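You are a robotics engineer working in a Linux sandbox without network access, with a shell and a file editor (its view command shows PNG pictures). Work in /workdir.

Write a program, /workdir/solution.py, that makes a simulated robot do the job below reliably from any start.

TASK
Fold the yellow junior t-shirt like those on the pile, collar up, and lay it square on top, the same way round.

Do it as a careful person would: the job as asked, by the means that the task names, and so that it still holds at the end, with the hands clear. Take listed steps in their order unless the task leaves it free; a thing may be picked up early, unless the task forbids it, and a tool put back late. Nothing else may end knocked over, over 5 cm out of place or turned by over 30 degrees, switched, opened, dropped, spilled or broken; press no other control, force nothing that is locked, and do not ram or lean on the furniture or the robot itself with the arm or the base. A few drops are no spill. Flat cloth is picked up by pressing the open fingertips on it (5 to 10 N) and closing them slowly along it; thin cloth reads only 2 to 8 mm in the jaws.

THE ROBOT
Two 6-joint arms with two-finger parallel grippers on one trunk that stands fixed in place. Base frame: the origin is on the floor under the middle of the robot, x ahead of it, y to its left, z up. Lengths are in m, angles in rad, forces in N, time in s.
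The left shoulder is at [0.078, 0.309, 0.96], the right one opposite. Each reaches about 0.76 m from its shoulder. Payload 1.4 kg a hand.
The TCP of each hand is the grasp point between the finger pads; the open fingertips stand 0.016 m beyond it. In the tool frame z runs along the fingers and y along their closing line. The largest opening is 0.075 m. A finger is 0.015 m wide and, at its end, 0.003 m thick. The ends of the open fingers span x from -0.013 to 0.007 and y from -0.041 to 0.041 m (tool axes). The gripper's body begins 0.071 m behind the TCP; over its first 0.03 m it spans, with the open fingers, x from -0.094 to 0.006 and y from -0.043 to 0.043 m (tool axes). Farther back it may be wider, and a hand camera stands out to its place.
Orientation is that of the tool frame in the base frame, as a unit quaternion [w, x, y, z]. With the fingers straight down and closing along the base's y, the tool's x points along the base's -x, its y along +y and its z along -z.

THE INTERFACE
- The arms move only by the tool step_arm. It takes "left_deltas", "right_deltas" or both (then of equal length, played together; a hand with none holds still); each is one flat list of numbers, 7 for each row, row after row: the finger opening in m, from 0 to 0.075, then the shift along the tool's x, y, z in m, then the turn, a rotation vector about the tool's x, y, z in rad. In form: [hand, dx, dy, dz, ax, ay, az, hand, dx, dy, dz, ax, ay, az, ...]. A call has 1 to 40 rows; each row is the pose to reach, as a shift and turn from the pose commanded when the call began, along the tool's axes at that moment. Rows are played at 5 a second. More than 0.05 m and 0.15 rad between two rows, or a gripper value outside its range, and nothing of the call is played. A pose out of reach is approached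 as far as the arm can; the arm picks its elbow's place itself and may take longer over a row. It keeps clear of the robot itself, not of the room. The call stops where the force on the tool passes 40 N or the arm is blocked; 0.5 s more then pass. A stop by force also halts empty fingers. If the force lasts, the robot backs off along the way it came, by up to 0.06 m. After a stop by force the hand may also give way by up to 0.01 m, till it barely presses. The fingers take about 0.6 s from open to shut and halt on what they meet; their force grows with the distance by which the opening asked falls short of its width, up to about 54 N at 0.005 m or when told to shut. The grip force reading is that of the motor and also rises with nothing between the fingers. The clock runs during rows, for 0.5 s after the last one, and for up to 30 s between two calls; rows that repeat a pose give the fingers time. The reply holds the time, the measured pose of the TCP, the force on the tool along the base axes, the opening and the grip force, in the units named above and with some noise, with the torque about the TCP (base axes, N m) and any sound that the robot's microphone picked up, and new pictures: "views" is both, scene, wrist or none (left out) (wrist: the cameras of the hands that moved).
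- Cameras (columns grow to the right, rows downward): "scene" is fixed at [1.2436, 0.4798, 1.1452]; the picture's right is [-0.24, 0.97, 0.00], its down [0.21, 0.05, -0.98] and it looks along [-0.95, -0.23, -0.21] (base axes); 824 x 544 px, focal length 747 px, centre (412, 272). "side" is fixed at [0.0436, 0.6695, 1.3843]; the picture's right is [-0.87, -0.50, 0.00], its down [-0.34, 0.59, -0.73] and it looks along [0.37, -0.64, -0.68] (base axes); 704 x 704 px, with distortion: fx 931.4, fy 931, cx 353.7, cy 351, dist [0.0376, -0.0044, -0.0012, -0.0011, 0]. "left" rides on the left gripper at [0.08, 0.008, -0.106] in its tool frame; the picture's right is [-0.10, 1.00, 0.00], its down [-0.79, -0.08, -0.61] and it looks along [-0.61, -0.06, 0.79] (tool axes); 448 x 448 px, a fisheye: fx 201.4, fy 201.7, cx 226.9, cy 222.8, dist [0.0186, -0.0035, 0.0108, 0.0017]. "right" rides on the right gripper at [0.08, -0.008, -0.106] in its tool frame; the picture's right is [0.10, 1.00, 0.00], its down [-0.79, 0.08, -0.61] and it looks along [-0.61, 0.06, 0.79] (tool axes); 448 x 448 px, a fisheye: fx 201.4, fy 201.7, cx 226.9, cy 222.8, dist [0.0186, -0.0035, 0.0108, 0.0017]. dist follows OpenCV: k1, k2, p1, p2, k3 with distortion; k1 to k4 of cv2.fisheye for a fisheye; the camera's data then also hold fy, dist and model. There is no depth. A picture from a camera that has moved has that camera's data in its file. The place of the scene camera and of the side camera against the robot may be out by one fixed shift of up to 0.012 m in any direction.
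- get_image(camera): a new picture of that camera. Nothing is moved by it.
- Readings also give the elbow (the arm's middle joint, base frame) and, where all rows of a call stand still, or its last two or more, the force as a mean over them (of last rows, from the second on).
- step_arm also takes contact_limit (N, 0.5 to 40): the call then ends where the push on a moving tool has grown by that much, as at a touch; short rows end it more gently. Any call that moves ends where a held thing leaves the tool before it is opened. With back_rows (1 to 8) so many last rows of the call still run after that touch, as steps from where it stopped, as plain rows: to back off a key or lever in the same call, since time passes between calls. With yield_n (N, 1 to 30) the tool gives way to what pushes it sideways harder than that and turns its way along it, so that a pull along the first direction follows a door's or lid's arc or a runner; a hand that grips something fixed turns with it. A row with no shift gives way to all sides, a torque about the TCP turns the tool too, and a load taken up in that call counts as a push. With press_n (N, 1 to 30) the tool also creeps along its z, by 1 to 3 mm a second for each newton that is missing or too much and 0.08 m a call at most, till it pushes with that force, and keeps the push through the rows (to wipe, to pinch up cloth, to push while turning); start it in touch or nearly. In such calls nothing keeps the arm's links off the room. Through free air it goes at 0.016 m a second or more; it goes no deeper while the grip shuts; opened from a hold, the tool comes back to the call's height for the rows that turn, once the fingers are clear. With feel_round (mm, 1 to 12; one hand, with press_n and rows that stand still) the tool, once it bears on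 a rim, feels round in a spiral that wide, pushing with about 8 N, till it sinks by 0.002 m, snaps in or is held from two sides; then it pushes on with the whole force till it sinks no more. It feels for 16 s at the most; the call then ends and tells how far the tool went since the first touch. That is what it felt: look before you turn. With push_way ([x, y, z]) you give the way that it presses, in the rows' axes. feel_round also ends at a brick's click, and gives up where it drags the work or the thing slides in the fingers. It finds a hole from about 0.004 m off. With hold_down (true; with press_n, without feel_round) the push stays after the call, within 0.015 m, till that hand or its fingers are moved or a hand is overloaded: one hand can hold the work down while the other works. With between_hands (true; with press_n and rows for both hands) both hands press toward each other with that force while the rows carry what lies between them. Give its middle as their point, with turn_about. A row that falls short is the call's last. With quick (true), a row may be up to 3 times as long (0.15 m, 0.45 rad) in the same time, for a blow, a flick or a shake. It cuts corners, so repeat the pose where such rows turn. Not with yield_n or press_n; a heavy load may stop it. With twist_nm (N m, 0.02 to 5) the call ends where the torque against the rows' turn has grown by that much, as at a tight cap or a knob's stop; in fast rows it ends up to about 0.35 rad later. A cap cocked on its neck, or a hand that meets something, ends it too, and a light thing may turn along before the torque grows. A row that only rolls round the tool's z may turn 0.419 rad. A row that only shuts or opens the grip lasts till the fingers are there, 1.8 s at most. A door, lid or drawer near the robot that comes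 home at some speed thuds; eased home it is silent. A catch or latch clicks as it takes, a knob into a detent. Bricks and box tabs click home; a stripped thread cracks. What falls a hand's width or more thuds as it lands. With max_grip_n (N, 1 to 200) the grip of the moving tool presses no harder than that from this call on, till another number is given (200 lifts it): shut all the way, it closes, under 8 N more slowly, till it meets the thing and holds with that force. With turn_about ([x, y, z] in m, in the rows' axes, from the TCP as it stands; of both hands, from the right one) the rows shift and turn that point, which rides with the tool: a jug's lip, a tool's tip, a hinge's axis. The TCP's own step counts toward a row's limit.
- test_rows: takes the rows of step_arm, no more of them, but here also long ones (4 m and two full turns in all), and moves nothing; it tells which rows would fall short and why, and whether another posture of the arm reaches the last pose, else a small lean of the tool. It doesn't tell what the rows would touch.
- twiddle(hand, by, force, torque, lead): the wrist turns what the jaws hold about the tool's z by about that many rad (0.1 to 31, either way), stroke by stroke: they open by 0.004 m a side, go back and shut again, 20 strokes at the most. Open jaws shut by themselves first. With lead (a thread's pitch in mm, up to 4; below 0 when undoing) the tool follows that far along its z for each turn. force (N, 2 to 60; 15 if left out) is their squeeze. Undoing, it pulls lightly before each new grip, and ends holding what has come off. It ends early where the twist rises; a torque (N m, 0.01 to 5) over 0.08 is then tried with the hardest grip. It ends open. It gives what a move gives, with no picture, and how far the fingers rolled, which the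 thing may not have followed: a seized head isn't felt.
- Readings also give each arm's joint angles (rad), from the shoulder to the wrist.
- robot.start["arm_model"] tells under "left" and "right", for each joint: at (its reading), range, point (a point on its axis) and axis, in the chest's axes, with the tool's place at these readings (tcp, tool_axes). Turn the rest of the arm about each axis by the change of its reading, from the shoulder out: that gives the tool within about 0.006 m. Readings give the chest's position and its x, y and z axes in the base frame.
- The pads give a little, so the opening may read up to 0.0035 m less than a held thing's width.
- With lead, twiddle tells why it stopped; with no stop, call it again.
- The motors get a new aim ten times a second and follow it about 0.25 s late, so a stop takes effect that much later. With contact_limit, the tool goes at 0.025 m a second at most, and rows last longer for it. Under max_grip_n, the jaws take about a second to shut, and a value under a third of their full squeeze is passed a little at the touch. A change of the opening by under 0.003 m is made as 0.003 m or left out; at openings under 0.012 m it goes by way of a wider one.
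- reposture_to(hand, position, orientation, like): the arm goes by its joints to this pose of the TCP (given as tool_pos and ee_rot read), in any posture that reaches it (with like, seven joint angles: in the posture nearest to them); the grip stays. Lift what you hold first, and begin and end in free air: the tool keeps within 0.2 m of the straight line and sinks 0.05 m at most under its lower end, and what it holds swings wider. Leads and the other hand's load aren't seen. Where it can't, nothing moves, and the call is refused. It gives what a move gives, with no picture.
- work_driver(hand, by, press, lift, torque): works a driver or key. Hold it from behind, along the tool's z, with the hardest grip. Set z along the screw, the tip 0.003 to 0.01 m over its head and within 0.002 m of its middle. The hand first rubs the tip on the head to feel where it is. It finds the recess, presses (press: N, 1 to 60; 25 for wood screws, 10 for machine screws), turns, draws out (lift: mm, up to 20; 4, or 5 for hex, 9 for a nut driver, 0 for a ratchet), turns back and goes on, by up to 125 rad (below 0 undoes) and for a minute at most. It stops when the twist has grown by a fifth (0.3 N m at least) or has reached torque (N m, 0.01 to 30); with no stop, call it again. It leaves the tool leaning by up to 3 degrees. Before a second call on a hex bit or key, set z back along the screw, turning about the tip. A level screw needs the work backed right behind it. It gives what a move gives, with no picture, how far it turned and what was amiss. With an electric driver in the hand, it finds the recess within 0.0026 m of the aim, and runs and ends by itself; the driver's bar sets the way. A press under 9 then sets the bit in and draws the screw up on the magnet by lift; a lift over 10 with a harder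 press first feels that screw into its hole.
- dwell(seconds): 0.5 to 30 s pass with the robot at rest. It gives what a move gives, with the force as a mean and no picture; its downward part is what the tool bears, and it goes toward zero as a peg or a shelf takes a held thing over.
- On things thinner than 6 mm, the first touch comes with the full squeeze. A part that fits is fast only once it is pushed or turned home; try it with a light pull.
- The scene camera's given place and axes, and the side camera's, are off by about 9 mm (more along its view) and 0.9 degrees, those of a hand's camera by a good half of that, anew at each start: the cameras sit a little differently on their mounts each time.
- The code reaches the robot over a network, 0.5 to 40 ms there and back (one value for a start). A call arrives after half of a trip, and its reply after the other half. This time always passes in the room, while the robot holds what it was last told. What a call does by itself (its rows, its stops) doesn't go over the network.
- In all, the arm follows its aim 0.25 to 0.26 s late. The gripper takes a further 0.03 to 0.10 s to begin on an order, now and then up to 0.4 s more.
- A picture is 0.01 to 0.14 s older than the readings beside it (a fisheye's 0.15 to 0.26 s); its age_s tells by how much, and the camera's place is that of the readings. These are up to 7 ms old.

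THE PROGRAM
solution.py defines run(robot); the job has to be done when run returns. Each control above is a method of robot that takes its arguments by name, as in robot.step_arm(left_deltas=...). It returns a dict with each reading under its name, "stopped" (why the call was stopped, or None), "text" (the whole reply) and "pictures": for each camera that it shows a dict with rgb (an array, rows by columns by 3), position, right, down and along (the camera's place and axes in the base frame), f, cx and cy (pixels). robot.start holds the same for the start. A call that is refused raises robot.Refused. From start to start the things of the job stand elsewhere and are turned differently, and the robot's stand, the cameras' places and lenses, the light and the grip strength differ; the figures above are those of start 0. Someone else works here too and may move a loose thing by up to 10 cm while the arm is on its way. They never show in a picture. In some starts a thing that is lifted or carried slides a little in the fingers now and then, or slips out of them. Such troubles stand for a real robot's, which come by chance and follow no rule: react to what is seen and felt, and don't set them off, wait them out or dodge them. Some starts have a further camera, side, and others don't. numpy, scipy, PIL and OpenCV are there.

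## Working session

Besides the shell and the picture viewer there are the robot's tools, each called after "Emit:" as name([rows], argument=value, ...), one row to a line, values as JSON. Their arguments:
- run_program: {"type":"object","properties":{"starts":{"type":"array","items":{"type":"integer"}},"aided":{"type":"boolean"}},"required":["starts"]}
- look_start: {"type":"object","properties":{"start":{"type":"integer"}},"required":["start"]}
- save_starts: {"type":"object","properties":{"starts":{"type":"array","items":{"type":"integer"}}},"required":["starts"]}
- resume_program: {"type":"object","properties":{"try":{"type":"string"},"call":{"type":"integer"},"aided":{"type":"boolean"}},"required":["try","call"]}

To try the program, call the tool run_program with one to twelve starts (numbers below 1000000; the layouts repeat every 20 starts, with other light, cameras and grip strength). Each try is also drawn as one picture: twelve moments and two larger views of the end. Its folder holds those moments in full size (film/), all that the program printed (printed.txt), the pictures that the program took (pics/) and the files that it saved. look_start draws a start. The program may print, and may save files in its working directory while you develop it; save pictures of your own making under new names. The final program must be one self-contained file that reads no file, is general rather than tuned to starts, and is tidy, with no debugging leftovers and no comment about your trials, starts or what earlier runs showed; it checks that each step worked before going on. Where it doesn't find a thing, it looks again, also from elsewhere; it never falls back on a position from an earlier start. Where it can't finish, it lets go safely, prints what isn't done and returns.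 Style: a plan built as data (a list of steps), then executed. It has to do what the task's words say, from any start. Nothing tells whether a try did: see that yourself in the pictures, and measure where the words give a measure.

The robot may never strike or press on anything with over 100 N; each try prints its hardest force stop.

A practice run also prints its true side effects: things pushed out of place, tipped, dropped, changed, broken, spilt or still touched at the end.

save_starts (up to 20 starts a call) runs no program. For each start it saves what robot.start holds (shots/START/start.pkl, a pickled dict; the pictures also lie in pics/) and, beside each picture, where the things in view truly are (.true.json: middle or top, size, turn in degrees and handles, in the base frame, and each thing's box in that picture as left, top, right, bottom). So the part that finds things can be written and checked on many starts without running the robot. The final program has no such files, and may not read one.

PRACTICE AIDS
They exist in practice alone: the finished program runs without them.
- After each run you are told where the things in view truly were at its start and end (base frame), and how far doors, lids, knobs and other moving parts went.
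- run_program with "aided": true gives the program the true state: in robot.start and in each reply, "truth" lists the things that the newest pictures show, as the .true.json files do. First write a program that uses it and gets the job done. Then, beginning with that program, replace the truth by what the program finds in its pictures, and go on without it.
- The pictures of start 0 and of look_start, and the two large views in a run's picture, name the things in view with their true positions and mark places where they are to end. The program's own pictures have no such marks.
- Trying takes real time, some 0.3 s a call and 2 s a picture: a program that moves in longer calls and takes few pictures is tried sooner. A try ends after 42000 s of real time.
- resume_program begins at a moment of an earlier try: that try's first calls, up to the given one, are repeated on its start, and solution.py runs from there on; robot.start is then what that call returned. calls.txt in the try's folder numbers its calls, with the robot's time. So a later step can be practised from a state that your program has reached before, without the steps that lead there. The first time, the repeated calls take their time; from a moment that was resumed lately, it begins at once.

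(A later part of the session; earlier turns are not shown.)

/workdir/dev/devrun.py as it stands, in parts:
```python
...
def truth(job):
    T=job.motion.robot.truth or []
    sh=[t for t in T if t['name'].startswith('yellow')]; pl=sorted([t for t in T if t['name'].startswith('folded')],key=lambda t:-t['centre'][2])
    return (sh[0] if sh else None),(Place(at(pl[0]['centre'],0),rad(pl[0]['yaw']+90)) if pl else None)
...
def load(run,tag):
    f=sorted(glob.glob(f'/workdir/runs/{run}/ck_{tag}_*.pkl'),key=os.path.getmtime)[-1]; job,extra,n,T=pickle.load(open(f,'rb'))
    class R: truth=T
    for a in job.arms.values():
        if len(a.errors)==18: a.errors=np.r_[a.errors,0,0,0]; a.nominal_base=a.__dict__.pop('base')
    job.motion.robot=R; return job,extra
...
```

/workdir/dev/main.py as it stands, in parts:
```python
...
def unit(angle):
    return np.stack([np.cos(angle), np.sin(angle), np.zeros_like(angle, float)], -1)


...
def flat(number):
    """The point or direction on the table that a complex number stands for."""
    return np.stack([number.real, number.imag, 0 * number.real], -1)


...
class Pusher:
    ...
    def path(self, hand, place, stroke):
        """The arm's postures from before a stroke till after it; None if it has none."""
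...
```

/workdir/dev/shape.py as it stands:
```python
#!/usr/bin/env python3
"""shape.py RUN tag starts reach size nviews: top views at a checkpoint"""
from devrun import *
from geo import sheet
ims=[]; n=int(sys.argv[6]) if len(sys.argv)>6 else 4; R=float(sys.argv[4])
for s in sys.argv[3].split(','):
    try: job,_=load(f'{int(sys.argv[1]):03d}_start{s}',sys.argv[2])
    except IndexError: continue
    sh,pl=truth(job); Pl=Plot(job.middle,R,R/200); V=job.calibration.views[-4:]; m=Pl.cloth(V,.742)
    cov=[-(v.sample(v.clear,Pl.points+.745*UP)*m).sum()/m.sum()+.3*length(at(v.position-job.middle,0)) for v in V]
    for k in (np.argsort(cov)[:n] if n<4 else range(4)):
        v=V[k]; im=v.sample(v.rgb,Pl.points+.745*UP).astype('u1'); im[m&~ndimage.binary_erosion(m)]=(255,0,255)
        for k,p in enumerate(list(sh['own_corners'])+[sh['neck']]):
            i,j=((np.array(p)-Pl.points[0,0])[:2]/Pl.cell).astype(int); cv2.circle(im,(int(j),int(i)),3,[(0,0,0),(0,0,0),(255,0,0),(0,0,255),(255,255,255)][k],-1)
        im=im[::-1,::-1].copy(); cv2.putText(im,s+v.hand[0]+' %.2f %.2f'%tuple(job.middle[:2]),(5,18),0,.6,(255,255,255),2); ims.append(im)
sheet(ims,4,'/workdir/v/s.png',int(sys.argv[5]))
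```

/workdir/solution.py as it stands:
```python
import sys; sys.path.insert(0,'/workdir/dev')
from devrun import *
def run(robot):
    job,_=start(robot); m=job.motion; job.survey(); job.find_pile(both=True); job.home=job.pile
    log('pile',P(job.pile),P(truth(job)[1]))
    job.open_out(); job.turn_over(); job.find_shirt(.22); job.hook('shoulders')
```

```bash
cd /workdir; cat dev/spy.py; ls runs | tail -30
```

```text
"""dev only: robot proxy that logs calls and keeps pictures"""
import time,pickle,zlib,numpy as np
def log(*a):
    with open('log.txt','a') as f: print(*a,file=f)
class Spy:
    def __init__(s,robot): s.r=robot; s.start=robot.start; s.Refused=robot.Refused; s.m=None; s.n=0; s.truth=robot.start.get('truth')
    def __getattr__(s,name):
        f=getattr(s.r,name)
        def call(**kw):
            t=time.time(); o=f(**kw); s.n+=1
            if o.get('truth'): s.truth=o['truth']
            if 'clock' in o and name!='test_rows':
                rows=max([len(v)//7 for k,v in kw.items() if k.endswith('_deltas')]+[0])
                log(f"  [{s.n}] {name} t={o['clock']} real={time.time()-t:.0f} rows={rows} stop={o.get('stopped')}",
                  *[f"{h[0]}:{np.round(o[h+'_tool_pos'],3).tolist()} F{np.round(o.get(h+'_mean force',o[h+'_force'])).astype(int).tolist()} g{o[h+'_opening']}" for h in('left','right') if h+'_deltas' in kw or kw.get('hand')==h])
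                for l in o['text'].split('\n'):
                    if any(k in l for k in('out of reach','short','sound','thud')): log('     !',l[:300])
            return o
        return call
058_start2
058_start7
059_start13
059_start19
059_start2
059_start7
060_start13
060_start2
060_start7
061_start16
062_start16
063_start16
064_start13
064_start2
064_start6
064_start7
065_start1
065_start10
065_start13
065_start16
065_start18
065_start7
066_start1
066_start10
066_start13
066_start14
066_start16
066_start18
066_start6
066_start7
```

```bash
cd /workdir && rm -f v/s.png && cd dev && python3 shape.py 66 shoulders 16,10,13,1,18,14,6,7 .32 400 1 && ls ../v/s.png
```

```text
../v/s.png
```

View /workdir/v/s.png

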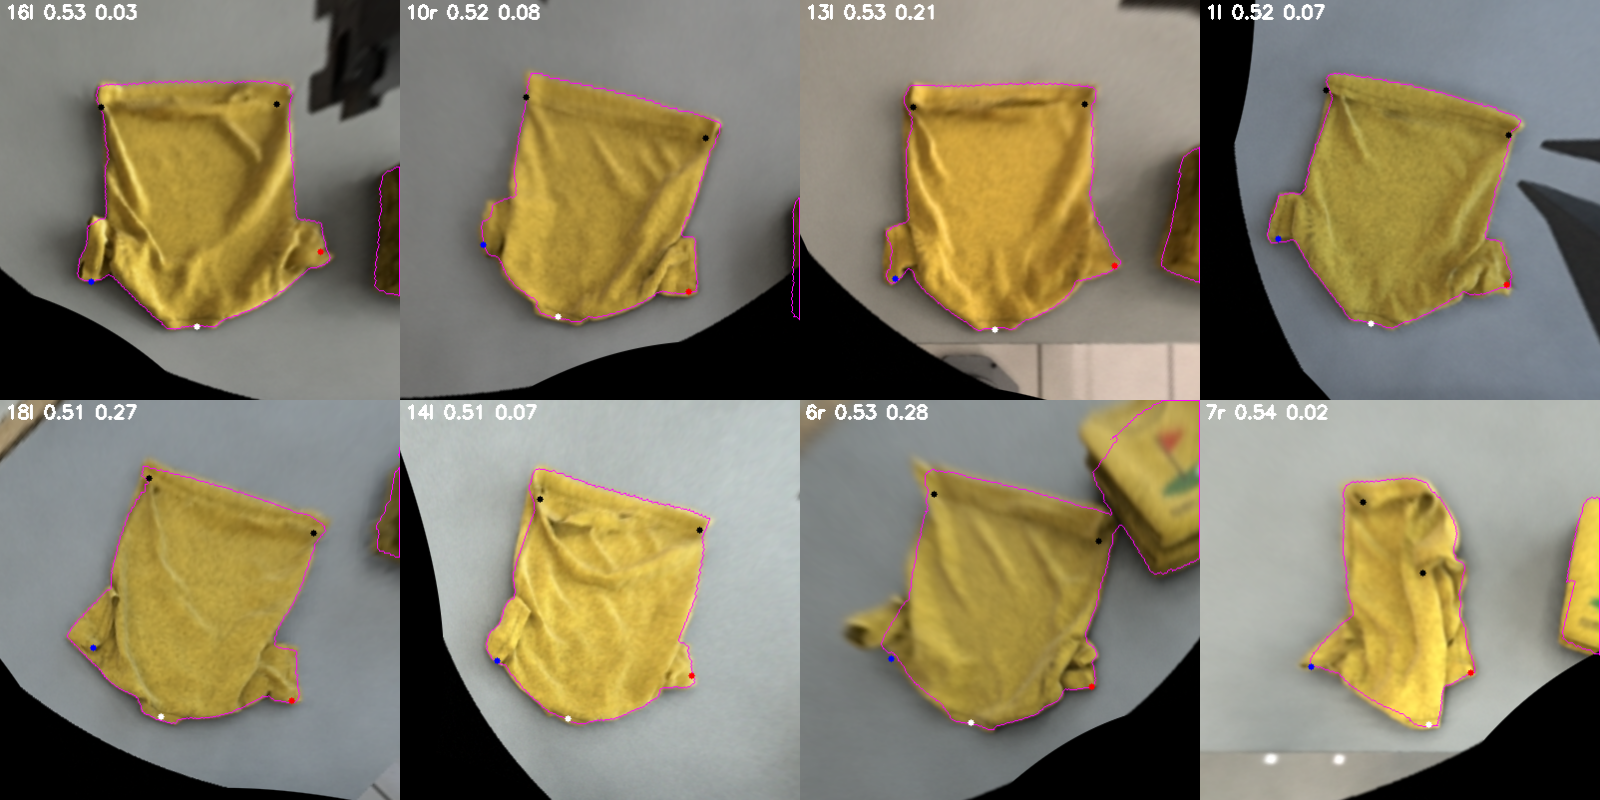

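```bash
cd /workdir && ls runs/055_start16 runs/055_start16/pics | head -70; cat dev/last.py; cat runs/055_start16/log.txt | tail -40; ls runs/045_start16 runs/032_start16
```

```text
runs/055_start16:
calls.txt
film
film.png
log.txt
pics
printed.txt
solution.py
state.pkl

runs/055_start16/pics:
078_left.json
078_left.png
078_right.json
078_right.png
078_scene.json
078_scene.png
080_left.json
080_left.png
080_right.json
080_right.png
080_scene.json
080_scene.png
081_left.json
081_left.png
081_right.json
081_right.png
081_scene.json
081_scene.png
082_left.json
082_left.png
082_right.json
082_right.png
082_scene.json
082_scene.png
083_left.json
083_left.png
083_right.json
083_right.png
083_scene.json
083_scene.png
086_left.json
086_left.png
086_right.json
086_right.png
086_scene.json
086_scene.png
#!/usr/bin/env python3
"""last.py RUN N cols size [regex]: the last N pictures"""
import sys,glob,re; sys.path.insert(0,'/workdir/dev')
from geo import *
a=sys.argv[1]
run=sorted(glob.glob('/workdir/runs/*'))[-1] if a=='-' else (glob.glob(f'/workdir/runs/{int(a):03d}_*')[0] if a.isdigit() else '/workdir/runs/'+a)
rx=sys.argv[5] if len(sys.argv)>5 else 'left|right|scene'
fs=[f for f in sorted(glob.glob(run+'/pics/*.png')) if re.search(rx,f.split('/')[-1])][-int(sys.argv[2]):]
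ims=[]
for f in fs:
    im=np.array(Image.open(f).convert('RGB'))
    if im.shape[0]==448: im=im[:296]
    elif im.shape[0]==im.shape[1]: im=np.pad(im,((0,0),(0,int(im.shape[0]*.51)),(0,0)))
    im=im.copy(); cv2.putText(im,f.split('/')[-1][:-4],(5,18),0,0.6,(255,0,255),2); ims.append(im)
sheet(ims,int(sys.argv[3]),'/workdir/v/s.png',int(sys.argv[4])); print(run,len(fs))
restored 0.00037626449814522945 /workdir/runs/054_start16/state.pkl
[1]  t=150.7 real=29 rows=14 stop=None
     left [0.54  0.074 1.084] err [ -1.   2. -14.] rot 2.7 F [-5.0, 2.3, -5.5] open 0.0056 39.9
     right [ 0.42  -0.046  1.087] err [  4.   5. -11.] rot 1.4 F [0.5, 1.6, -0.2] open 0.0056 41.9
      T own [[0.548, 0.084, 1.02], [0.553, 0.087, 0.885], [0.519, 0.019, 0.802], [0.487, 0.053, 0.98]] neck [0.577, 0.069, 1.045] open 0.11 top 1.112
[2]  t=153.9 real=29 rows=13 stop=None
     left [ 0.399 -0.154  1.129] err [-5.  1. -3.] rot 1.3 F [-2.99, 6.01, -5.25] open 0.0056 39.8
     right [ 0.33  -0.315  1.131] err [-2. -1. -1.] rot 1.0 F [0.13, 0.96, 1.18] open 0.0052 40.9
      T own [[0.4, -0.148, 1.067], [0.406, -0.147, 0.933], [0.397, -0.219, 0.847], [0.366, -0.193, 1.014]] neck [0.428, -0.15, 1.091] open 0.11 top 1.153
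[3]  t=156.7 real=36 rows=11 stop=None
     left [ 0.556 -0.224  0.952] err [-8.  1. -5.] rot 2.0 F [-8.1, 8.9, -1.5] open 0.0056 40.1
     right [ 0.485 -0.383  0.953] err [-8.  3. -4.] rot 1.6 F [-4.0, 0.9, -1.4] open 0.0052 40.6
      T own [[0.553, -0.21, 0.896], [0.499, -0.179, 0.813], [0.409, -0.226, 0.816], [0.522, -0.254, 0.834]] neck [0.584, -0.213, 0.922] open 0.18 top 0.975
[4]  t=159.7 real=41 rows=12 stop=None
     left [ 0.395 -0.151  0.831] err [ 1. -1. -6.] rot 1.1 F [2.0, -2.9, -0.5] open 0.0056 39.9
     right [ 0.328 -0.308  0.842] err [5. 2. 5.] rot 1.3 F [-0.6, -1.2, 0.1] open 0.0052 40.4
      T own [[0.454, -0.167, 0.805], [0.496, -0.178, 0.805], [0.405, -0.214, 0.803], [0.465, -0.237, 0.815]] neck [0.454, -0.142, 0.836] open 0.26 top 0.856
[5] open t=161.1 real=15 rows=3 stop=None
     left [ 0.394 -0.15   0.829] err [-0.  1. -8.] rot 1.5 F [2.06, -2.73, -1.71] open 0.0246 0.2
     right [ 0.328 -0.309  0.842] err [4. 2. 5.] rot 1.2 F [1.22, 0.13, 0.26] open 0.0252 0.0
      T own [[0.457, -0.168, 0.804], [0.497, -0.178, 0.805], [0.405, -0.215, 0.803], [0.465, -0.237, 0.815]] neck [0.458, -0.144, 0.826] open 0.27 top 0.854
[6]  t=162.5 real=13 rows=4 stop=None
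     left [ 0.367 -0.12   0.859] err [ 1.  1. -5.] rot 0.8 F [1.7, -2.5, -2.6] open 0.0246 0.0
     right [ 0.289 -0.31   0.874] err [-1. -1. -0.] rot 0.7 F [0.1, 0.0, -1.0] open 0.0252 0.1
      T own [[0.457, -0.168, 0.804], [0.497, -0.178, 0.805], [0.405, -0.214, 0.803], [0.465, -0.237, 0.815]] neck [0.454, -0.137, 0.819] open 0.28 top 0.842
[7]  t=163.8 real=5 rows=4 stop=None
     left [ 0.366 -0.118  0.935] err [ 1.  3. -9.] rot 1.0 F [0.7, 0.4, -3.6] open 0.0246 0.1
     right [ 0.29  -0.309  0.95 ] err [-0. -0. -4.] rot 0.7 F [0.9, 0.2, -2.3] open 0.0252 0.1
[8] glide t=167.5 real=4 rows=15 stop=None
     left [0.44  0.05  0.973] err [-0. -0.  3.] rot 0.9 F [-1.7, 0.8, -0.3] open 0.0396 0.0
     right [ 0.47  -0.251  0.982] err [ 0. -1.  2.] rot 1.1 F [-7.6, -0.4, -3.7] open 0.0402 0.0
{'name': 'yellow junior t-shirt', 'centre': [0.421, -0.251, 0.816], 'corners': [[0.364, -0.13, 0.82], [0.307, -0.32, 0.829], [0.449, -0.372, 0.835], [0.546, -0.191, 0.812]], 'top_z': 0.842, 'own_corners': [[0.457, -0.168, 0.804], [0.497, -0.178, 0.805], [0.405, -0.214, 0.803], [0.465, -0.237, 0.815]], 'lies_open': 0.28, 'neck': [0.454, -0.137, 0.819]}
runs/032_start16:
calls.txt
film
film.png
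log.txt
pics
printed.txt
solution.py
state.pkl

runs/045_start16:
calls.txt
film
film.png
log.txt
pics
printed.txt
solution.py
state.pkl
```

View /workdir/runs/055_start16/film.png

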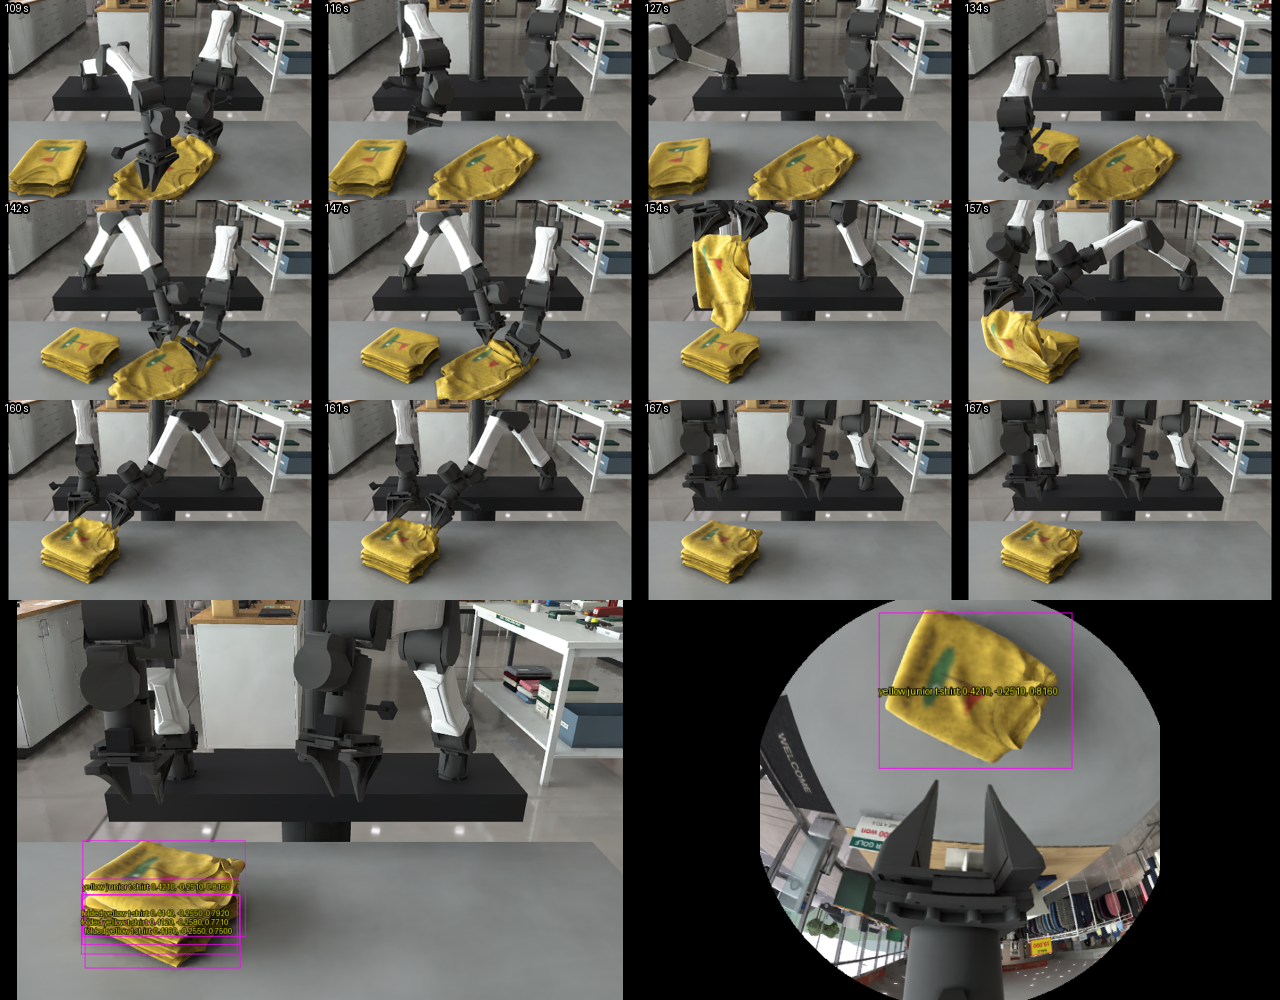

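```bash
cd /workdir && cat runs/055_start16/solution.py; echo ------; cat runs/045_start16/solution.py; echo -----; cat runs/045_start16/log.txt | tail -30; echo ----; cat runs/032_start16/solution.py; grep -v "^ *T" runs/032_start16/log.txt | head -40
```

```text
import sys,os; sys.path.insert(0,'/workdir/dev')
from fx import *
from zone import tilted
def run(robot):
    r=Rig(robot); n=int(os.path.basename(os.getcwd())[:3])
    th=rad(45); u=unit(th); v=unit(th+np.pi/2)
    N=V(.548,.108,0); M=N-.118*u
    F=lambda l,h,d=.17,t=22,g=0:span(M+l*v,th-np.pi/2,d,TABLE+h,rad(t),g)
    B=V(.414,-.255,0); tb=rad(66); ub=unit(tb); vb=unit(tb+np.pi/2)
    G=lambda l,h,phi,d=.175,t=18,g=0:tilted(span(B+l*vb,tb-np.pi/2,d,.802+h,rad(t),g),-ub,rad(phi))
    duet(r,[F(.09,.05),F(0.02,.2),F(-.02,.36,.175)],speed=.15)
    duet(r,[G(.05,.33,45)],speed=.15,hold=3,views='both')
    duet(r,[G(.03,.27,50),G(-.07,.2,50),G(-.125,.155,50)],speed=.12,views='both')
    pe={55:55,56:75}[n]
    duet(r,[G(-.085,.135,50),G(.02,.07,pe),G(.06,.035,pe)],speed=.1,views='both')
    w=G(.06,.035,pe,g=.025)
    r.send({h:[(*r.cmd[h],.025)]*3 for h in HANDS},'open',views='both')
    duet(r,[[(r.cmd[h][0]-.05*r.cmd[h][1][:,2],None,.025) for h in HANDS]],speed=.08)
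    duet(r,[[(r.cmd[h][0]+[0,0,.08],None,.025) for h in HANDS]],speed=.12)
    glide(r,{'left':(V(.44,.05,.97),ori(-.5),.04),'right':(V(.47,-.25,.98),ori(0),.04)},views='both')
    log(r.things()[0])
------
import sys; sys.path.insert(0,'/workdir/dev')
from fx import *
def run(robot):
    r=Rig(robot)
    th=rad(45); u=unit(th); v=unit(th+np.pi/2); C=V(.44,.0,0)
    S=lambda a,h,d=.27:span(C+a*u,th,d,TABLE+h)
    duet(r,[S(.19,.43)],hold=4,speed=.12)
    duet(r,[S(.18,.39),S(.09,.35),S(-.06,.27),S(-.125,.2),S(-.11,.15),S(.06,.06),S(.11,.017)],speed=.15)
    release(r,HANDS)
    look(r); T=r.things()[0]; log(T)
    N=np.array(T['neck'])*[1,1,0]; M=N-.118*u
    A=th-np.pi/2
    F=lambda l,h,d=.165,t=22,g=0:span(M+l*v,A,d,TABLE+h,rad(t),g)
    duet(r,[F(.09,.08,.18,g=.04)])
    w=F(.09,0)
    if pinch4(r,{'left':w[0][:2],'right':w[1][:2]},g=.04,views='both')<0.001: raise RuntimeError('miss')
    duet(r,[F(.08,.05,.17),F(0,.2,.175),F(.0,.33,.18)],speed=.15,hold=3,views='both')
    duet(r,[F(-.04,.27,.18),F(-.13,.21,.18),F(-.17,.17,.18)],speed=.12,views='both')
    duet(r,[F(-.11,.15,.18),F(.04,.07,.18),F(.095,.02,.18)],speed=.12,views='both')
    release(r,HANDS)
    look(r); log(r.things()[0])
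-----
      T own [[0.406, 0.216, 0.743], [0.637, 0.02, 0.746], [0.6, -0.102, 0.747], [0.346, 0.131, 0.747]] neck [0.548, 0.111, 0.763] open 0.52 top 0.776
[13] close t=125.4 real=8 rows=8 stop=None
     left [0.462 0.144 0.745] err [ 15. -10.  19.] rot 3.4 F [-0.5, 1.4, 25.5] open 0.04 0.8
     right [0.344 0.033 0.752] err [21. 25. 25.] rot 6.3 F [3.5, 4.0, 3.8] open 0.04 0.0
     ! left hand out of reach, approached as far as the arm can: row 1 (row 1: joint 6 at its end (1 is at the shoulder); short by 0.008 m and 0.017 rad)
[14]  t=129.3 real=27 rows=16 stop=None
     left [0.521 0.087 0.992] err [ -8.  -1. -76.] rot 4.0 F [3.23, -1.22, 0.28] open 0.0046 45.7
     right [ 0.4  -0.04  1.08] err [-1. -1. 12.] rot 3.1 F [-3.68, -2.08, -3.17] open 0.0002 0.2
      T own [[0.553, 0.104, 0.915], [0.574, 0.121, 0.799], [0.604, 0.004, 0.748], [0.517, 0.109, 0.879]] neck [0.568, 0.073, 0.946] open 0.18 top 1.014
[15]  t=131.9 real=22 rows=10 stop=None
     left [ 0.632 -0.034  0.847] err [-16.  -2. -61.] rot 2.4 F [-6.7, 3.1, 1.5] open 0.0044 44.6
     right [ 0.524 -0.155  0.925] err [ 3.  4. 17.] rot 2.7 F [-3.3, -0.4, 0.1] open 0.0002 0.1
      T own [[0.643, 0.017, 0.794], [0.586, 0.1, 0.749], [0.614, 0.001, 0.748], [0.585, 0.041, 0.777]] neck [0.662, -0.021, 0.805] open 0.2 top 0.868
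[16]  t=135.4 real=37 rows=14 stop=None
     left [0.508 0.109 0.75 ] err [ 47. -47.  -8.] rot 14.7 F [2.8, -3.2, 15.8] open 0.004 41.8
     right [0.346 0.04  0.777] err [12. 12. 19.] rot 3.2 F [1.5, 1.0, 0.7] open 0.0002 0.1
      T own [[0.585, 0.08, 0.768], [0.555, 0.14, 0.742], [0.59, 0.035, 0.746], [0.541, 0.094, 0.751]] neck [0.57, 0.089, 0.784] open 0.15 top 0.81
[17] open t=136.8 real=16 rows=3 stop=None
     left [0.497 0.125 0.743] err [ 36. -31. -18.] rot 11.0 F [2.0, -1.1, 12.8] open 0.0298 0.1
     right [0.345 0.04  0.776] err [11. 12. 15.] rot 3.0 F [0.5, 0.7, -0.4] open 0.0304 0.0
      T own [[0.584, 0.081, 0.769], [0.556, 0.147, 0.743], [0.591, 0.034, 0.747], [0.542, 0.092, 0.753]] neck [0.566, 0.096, 0.783] open 0.15 top 0.812
[18] up t=137.7 real=8 rows=2 stop=None
     left [0.452 0.147 0.745] err [ -9.  -8. -66.] rot 3.0 F [3.0, -1.1, -0.2] open 0.0298 0.1
     right [0.339 0.032 0.814] err [5. 4. 3.] rot 1.8 F [-2.6, -2.4, -2.1] open 0.0304 0.0
      T own [[0.594, 0.071, 0.758], [0.56, 0.148, 0.743], [0.591, 0.034, 0.746], [0.544, 0.088, 0.763]] neck [0.592, 0.081, 0.789] open 0.17 top 0.82
[19]  t=141.7 real=17 rows=17 stop=None
     left [0.433 0.165 0.882] err [ -7.  -5. -68.] rot 3.5 F [4.3, -2.1, -0.3] open 0.0398 0.0
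     right [ 0.442 -0.119  0.954] err [2. 1. 4.] rot 1.6 F [-1.5, -0.6, -1.6] open 0.0402 0.1
      T own [[0.594, 0.072, 0.758], [0.56, 0.148, 0.743], [0.591, 0.034, 0.746], [0.544, 0.088, 0.762]] neck [0.592, 0.086, 0.789] open 0.17 top 0.819
{'name': 'yellow junior t-shirt', 'centre': [0.525, 0.047, 0.764], 'corners': [[0.556, 0.159, 0.742], [0.43, 0.042, 0.75], [0.47, -0.041, 0.763], [0.635, 0.077, 0.756]], 'top_z': 0.819, 'own_corners': [[0.594, 0.072, 0.758], [0.56, 0.148, 0.743], [0.591, 0.034, 0.746], [0.544, 0.088, 0.762]], 'lies_open': 0.17, 'neck': [0.592, 0.086, 0.789]}
----
import sys; sys.path.insert(0,'/workdir/dev')
from arm import *
def run(robot):
    r=Rig(robot)
    L,Rr=V(0.378,0.16,0),V(0.372,-0.088,0)
    t=rad(8)
    o=pinch3(r,{'left':(L,ori(rad(-90),t)),'right':(Rr,ori(rad(90),t))},g=0.035,views='wrist',depth=0.012)
    if o<0.001: return
    w=np.linalg.norm((L-Rr)[:2])/2+0.004; log('w',w)
    def both(x,z,y0=0.03,w=w,g=0): return (V(x,y0+w,z),ori(rad(-90),rad(15)),g),(V(x,y0-w,z),ori(rad(90),rad(15)),g)
    two(r,[both(.39,.85),both(.48,1.05),both(.55,1.2)],views='scene',hold=3)
    two(r,[both(.55,1.2,w=w+0.012)],views='scene',hold=3)
    r.shot('side')
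    w+=0.008
    two(r,[both(.68,1.17,w=w),both(.66,1.11,w=w),both(.33,.79,w=w),both(.28,.755,w=w)],views='scene')
    release(r,HANDS)
    two(r,[((V(.44,.17,.95),ori(0),0.04),(V(.44,-.12,.95),ori(0),0.04))],views='both')
    log(r.things()[0])
restored 0.00037320508075686267 /workdir/runs/031_start16/state.pkl
jump left dt 1.4 real 1 [ 2.  2. -2.] None
jump right dt 1.3 real 1 [ 1. -1. -3.] None
[1] hover t=89.2 real=0 rows=3 stop=None
     left [0.381 0.161 0.767] err [3. 1. 4.] rot 0.8 F [0.2, 1.6, 1.7] open 0.0348 0.1
     right [ 0.374 -0.086  0.771] err [2. 2. 8.] rot 1.0 F [0.4, -0.7, 1.6] open 0.0352 0.0
[2] press t=90.5 real=5 rows=4 stop=None
     left [0.38  0.161 0.739] err [ 5.  1. 17.] rot 0.9 F [-0.6, -0.3, 12.9] open 0.0348 0.5
     right [ 0.373 -0.087  0.743] err [ 3.  2. 24.] rot 1.1 F [-2.0, -0.8, 12.6] open 0.0348 0.1
[3] close t=92.2 real=13 rows=6 stop=None
     left [0.391 0.158 0.739] err [15. -1. 11.] rot 3.3 F [-1.0, 1.2, 5.9] open 0.0022 47.5
     right [ 0.383 -0.087  0.743] err [13.  3. 19.] rot 3.0 F [-1.4, -0.2, 8.8] open 0.0022 49.9
w 0.12803628501370073
[4]  t=96.3 real=22 rows=17 stop=None
     left [0.549 0.156 1.185] err [ -1.  -2. -15.] rot 2.9 F [0.36, -0.99, -0.8] open 0.0022 46.8
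     right [ 0.547 -0.097  1.189] err [ -3.   1. -11.] rot 2.1 F [-0.49, 0.13, -1.89] open 0.002 49.9
[5]  t=97.9 real=9 rows=5 stop=None
     left [0.55  0.167 1.19 ] err [ -0.  -3. -10.] rot 2.0 F [4.06, -1.61, 3.7] open 0.0022 47.0
     right [ 0.55  -0.107  1.189] err [ -0.   3. -11.] rot 1.9 F [2.91, 1.52, 1.91] open 0.002 50.4
[6]  t=102.5 real=24 rows=20 stop=None
     left [0.282 0.165 0.756] err [ 2. -1.  1.] rot 0.6 F [2.9, -0.1, -0.4] open 0.0022 47.1
     right [ 0.283 -0.105  0.755] err [3. 1. 0.] rot 0.3 F [1.1, 0.7, -0.2] open 0.002 50.4
[7] open t=103.6 real=5 rows=3 stop=None
     left [0.279 0.167 0.756] err [-1.  0. -2.] rot 0.6 F [1.7, 0.2, -1.0] open 0.0304 0.2
     right [ 0.281 -0.106  0.755] err [ 1.  0. -3.] rot 0.5 F [1.4, 0.4, -1.7] open 0.03 0.0
[8] up t=104.6 real=2 rows=2 stop=None
     left [0.276 0.168 0.805] err [-4.  2. -3.] rot 0.8 F [-0.4, 1.4, -3.0] open 0.0304 0.0
     right [ 0.276 -0.107  0.803] err [-4. -1. -5.] rot 0.7 F [0.0, -0.7, -2.0] open 0.03 0.1
[9]  t=107.7 real=3 rows=13 stop=None
     left [0.441 0.168 0.953] err [ 1. -2.  3.] rot 0.9 F [0.3, -1.1, 0.9] open 0.0402 0.0
     right [ 0.438 -0.119  0.951] err [-2.  1.  1.] rot 1.0 F [-6.6, -1.7, -2.2] open 0.04 0.1
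{'name': 'yellow junior t-shirt', 'centre': [0.436, 0.029, 0.744], 'corners': [[0.659, 0.195, 0.744], [0.318, 0.233, 0.749], [0.307, -0.17, 0.749], [0.665, -0.12, 0.748]], 'top_z': 0.768, 'own_corners': [[0.659, 0.195, 0.744], [0.659, -0.11, 0.747], [0.345, -0.195, 0.754], [0.351, 0.242, 0.759]], 'lies_open': 0.96, 'neck': [0.241, 0.031, 0.742]}
```

```bash
cd /workdir/dev && cat > /tmp/neck.py <<'E'
import sys; sys.path.insert(0,'/workdir/dev')
from devrun import *
for s in (16,10,13,1,18,14,6):
    job,_=load(f'066_start{s}','shoulders'); sh,pl=truth(job); S=job.shirt; h=job.heading
    u,v=unit(h),unit(h+np.pi/2); N=np.array(sh['neck']); pts=flat(S.rim)
    a,l=pts@u,pts@v; out=[]
    for d in (.005,.01,.02,.03,.05,.07):
        m=a<a.min()+d; out.append((l[m].min()+l[m].max())/2-N@v)
    cells=S.plot.points[S.cloth]; ca,cl=cells@u,cells@v
    hem=(ca>ca.max()-.12); out.append(cl[hem].mean()-N@v); out.append(cl.mean()-N@v)
    print(s,'h %.0f'%np.degrees(h),np.round(np.array(out)*1000),'along',round((a.min()-N@u)*1000),'area %.3f'%S.area,'len %.3f'%np.ptp(a))
E
python3 /tmp/neck.py
```

```text
16 h 0 [ 10.   9.   5.  -4. -12. -15.  -1.  -6.] along -3 area 0.118 len 0.396
10 h -15 [ -3.  -3. -11.  -7.  -7.  -3. -16. -17.] along -4 area 0.106 len 0.377
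13 h 0 [  0.   1.  -2.  -5.  -8.  -4. -10.  -8.] along -1 area 0.112 len 0.396
1 h -15 [2. 2. 2. 0. 2. 6. 7. 6.] along -3 area 0.112 len 0.389
18 h -15 [ -1.  -1. -12. -14.  -5.   0. -18. -13.] along -7 area 0.110 len 0.388
14 h -15 [-4. -1. -4. -3.  0.  9.  3. -1.] along -3 area 0.102 len 0.381
6 h -15 [-2. -2. -3. -1.  5.  6. 12.  5.] along -5 area 0.108 len 0.388
```

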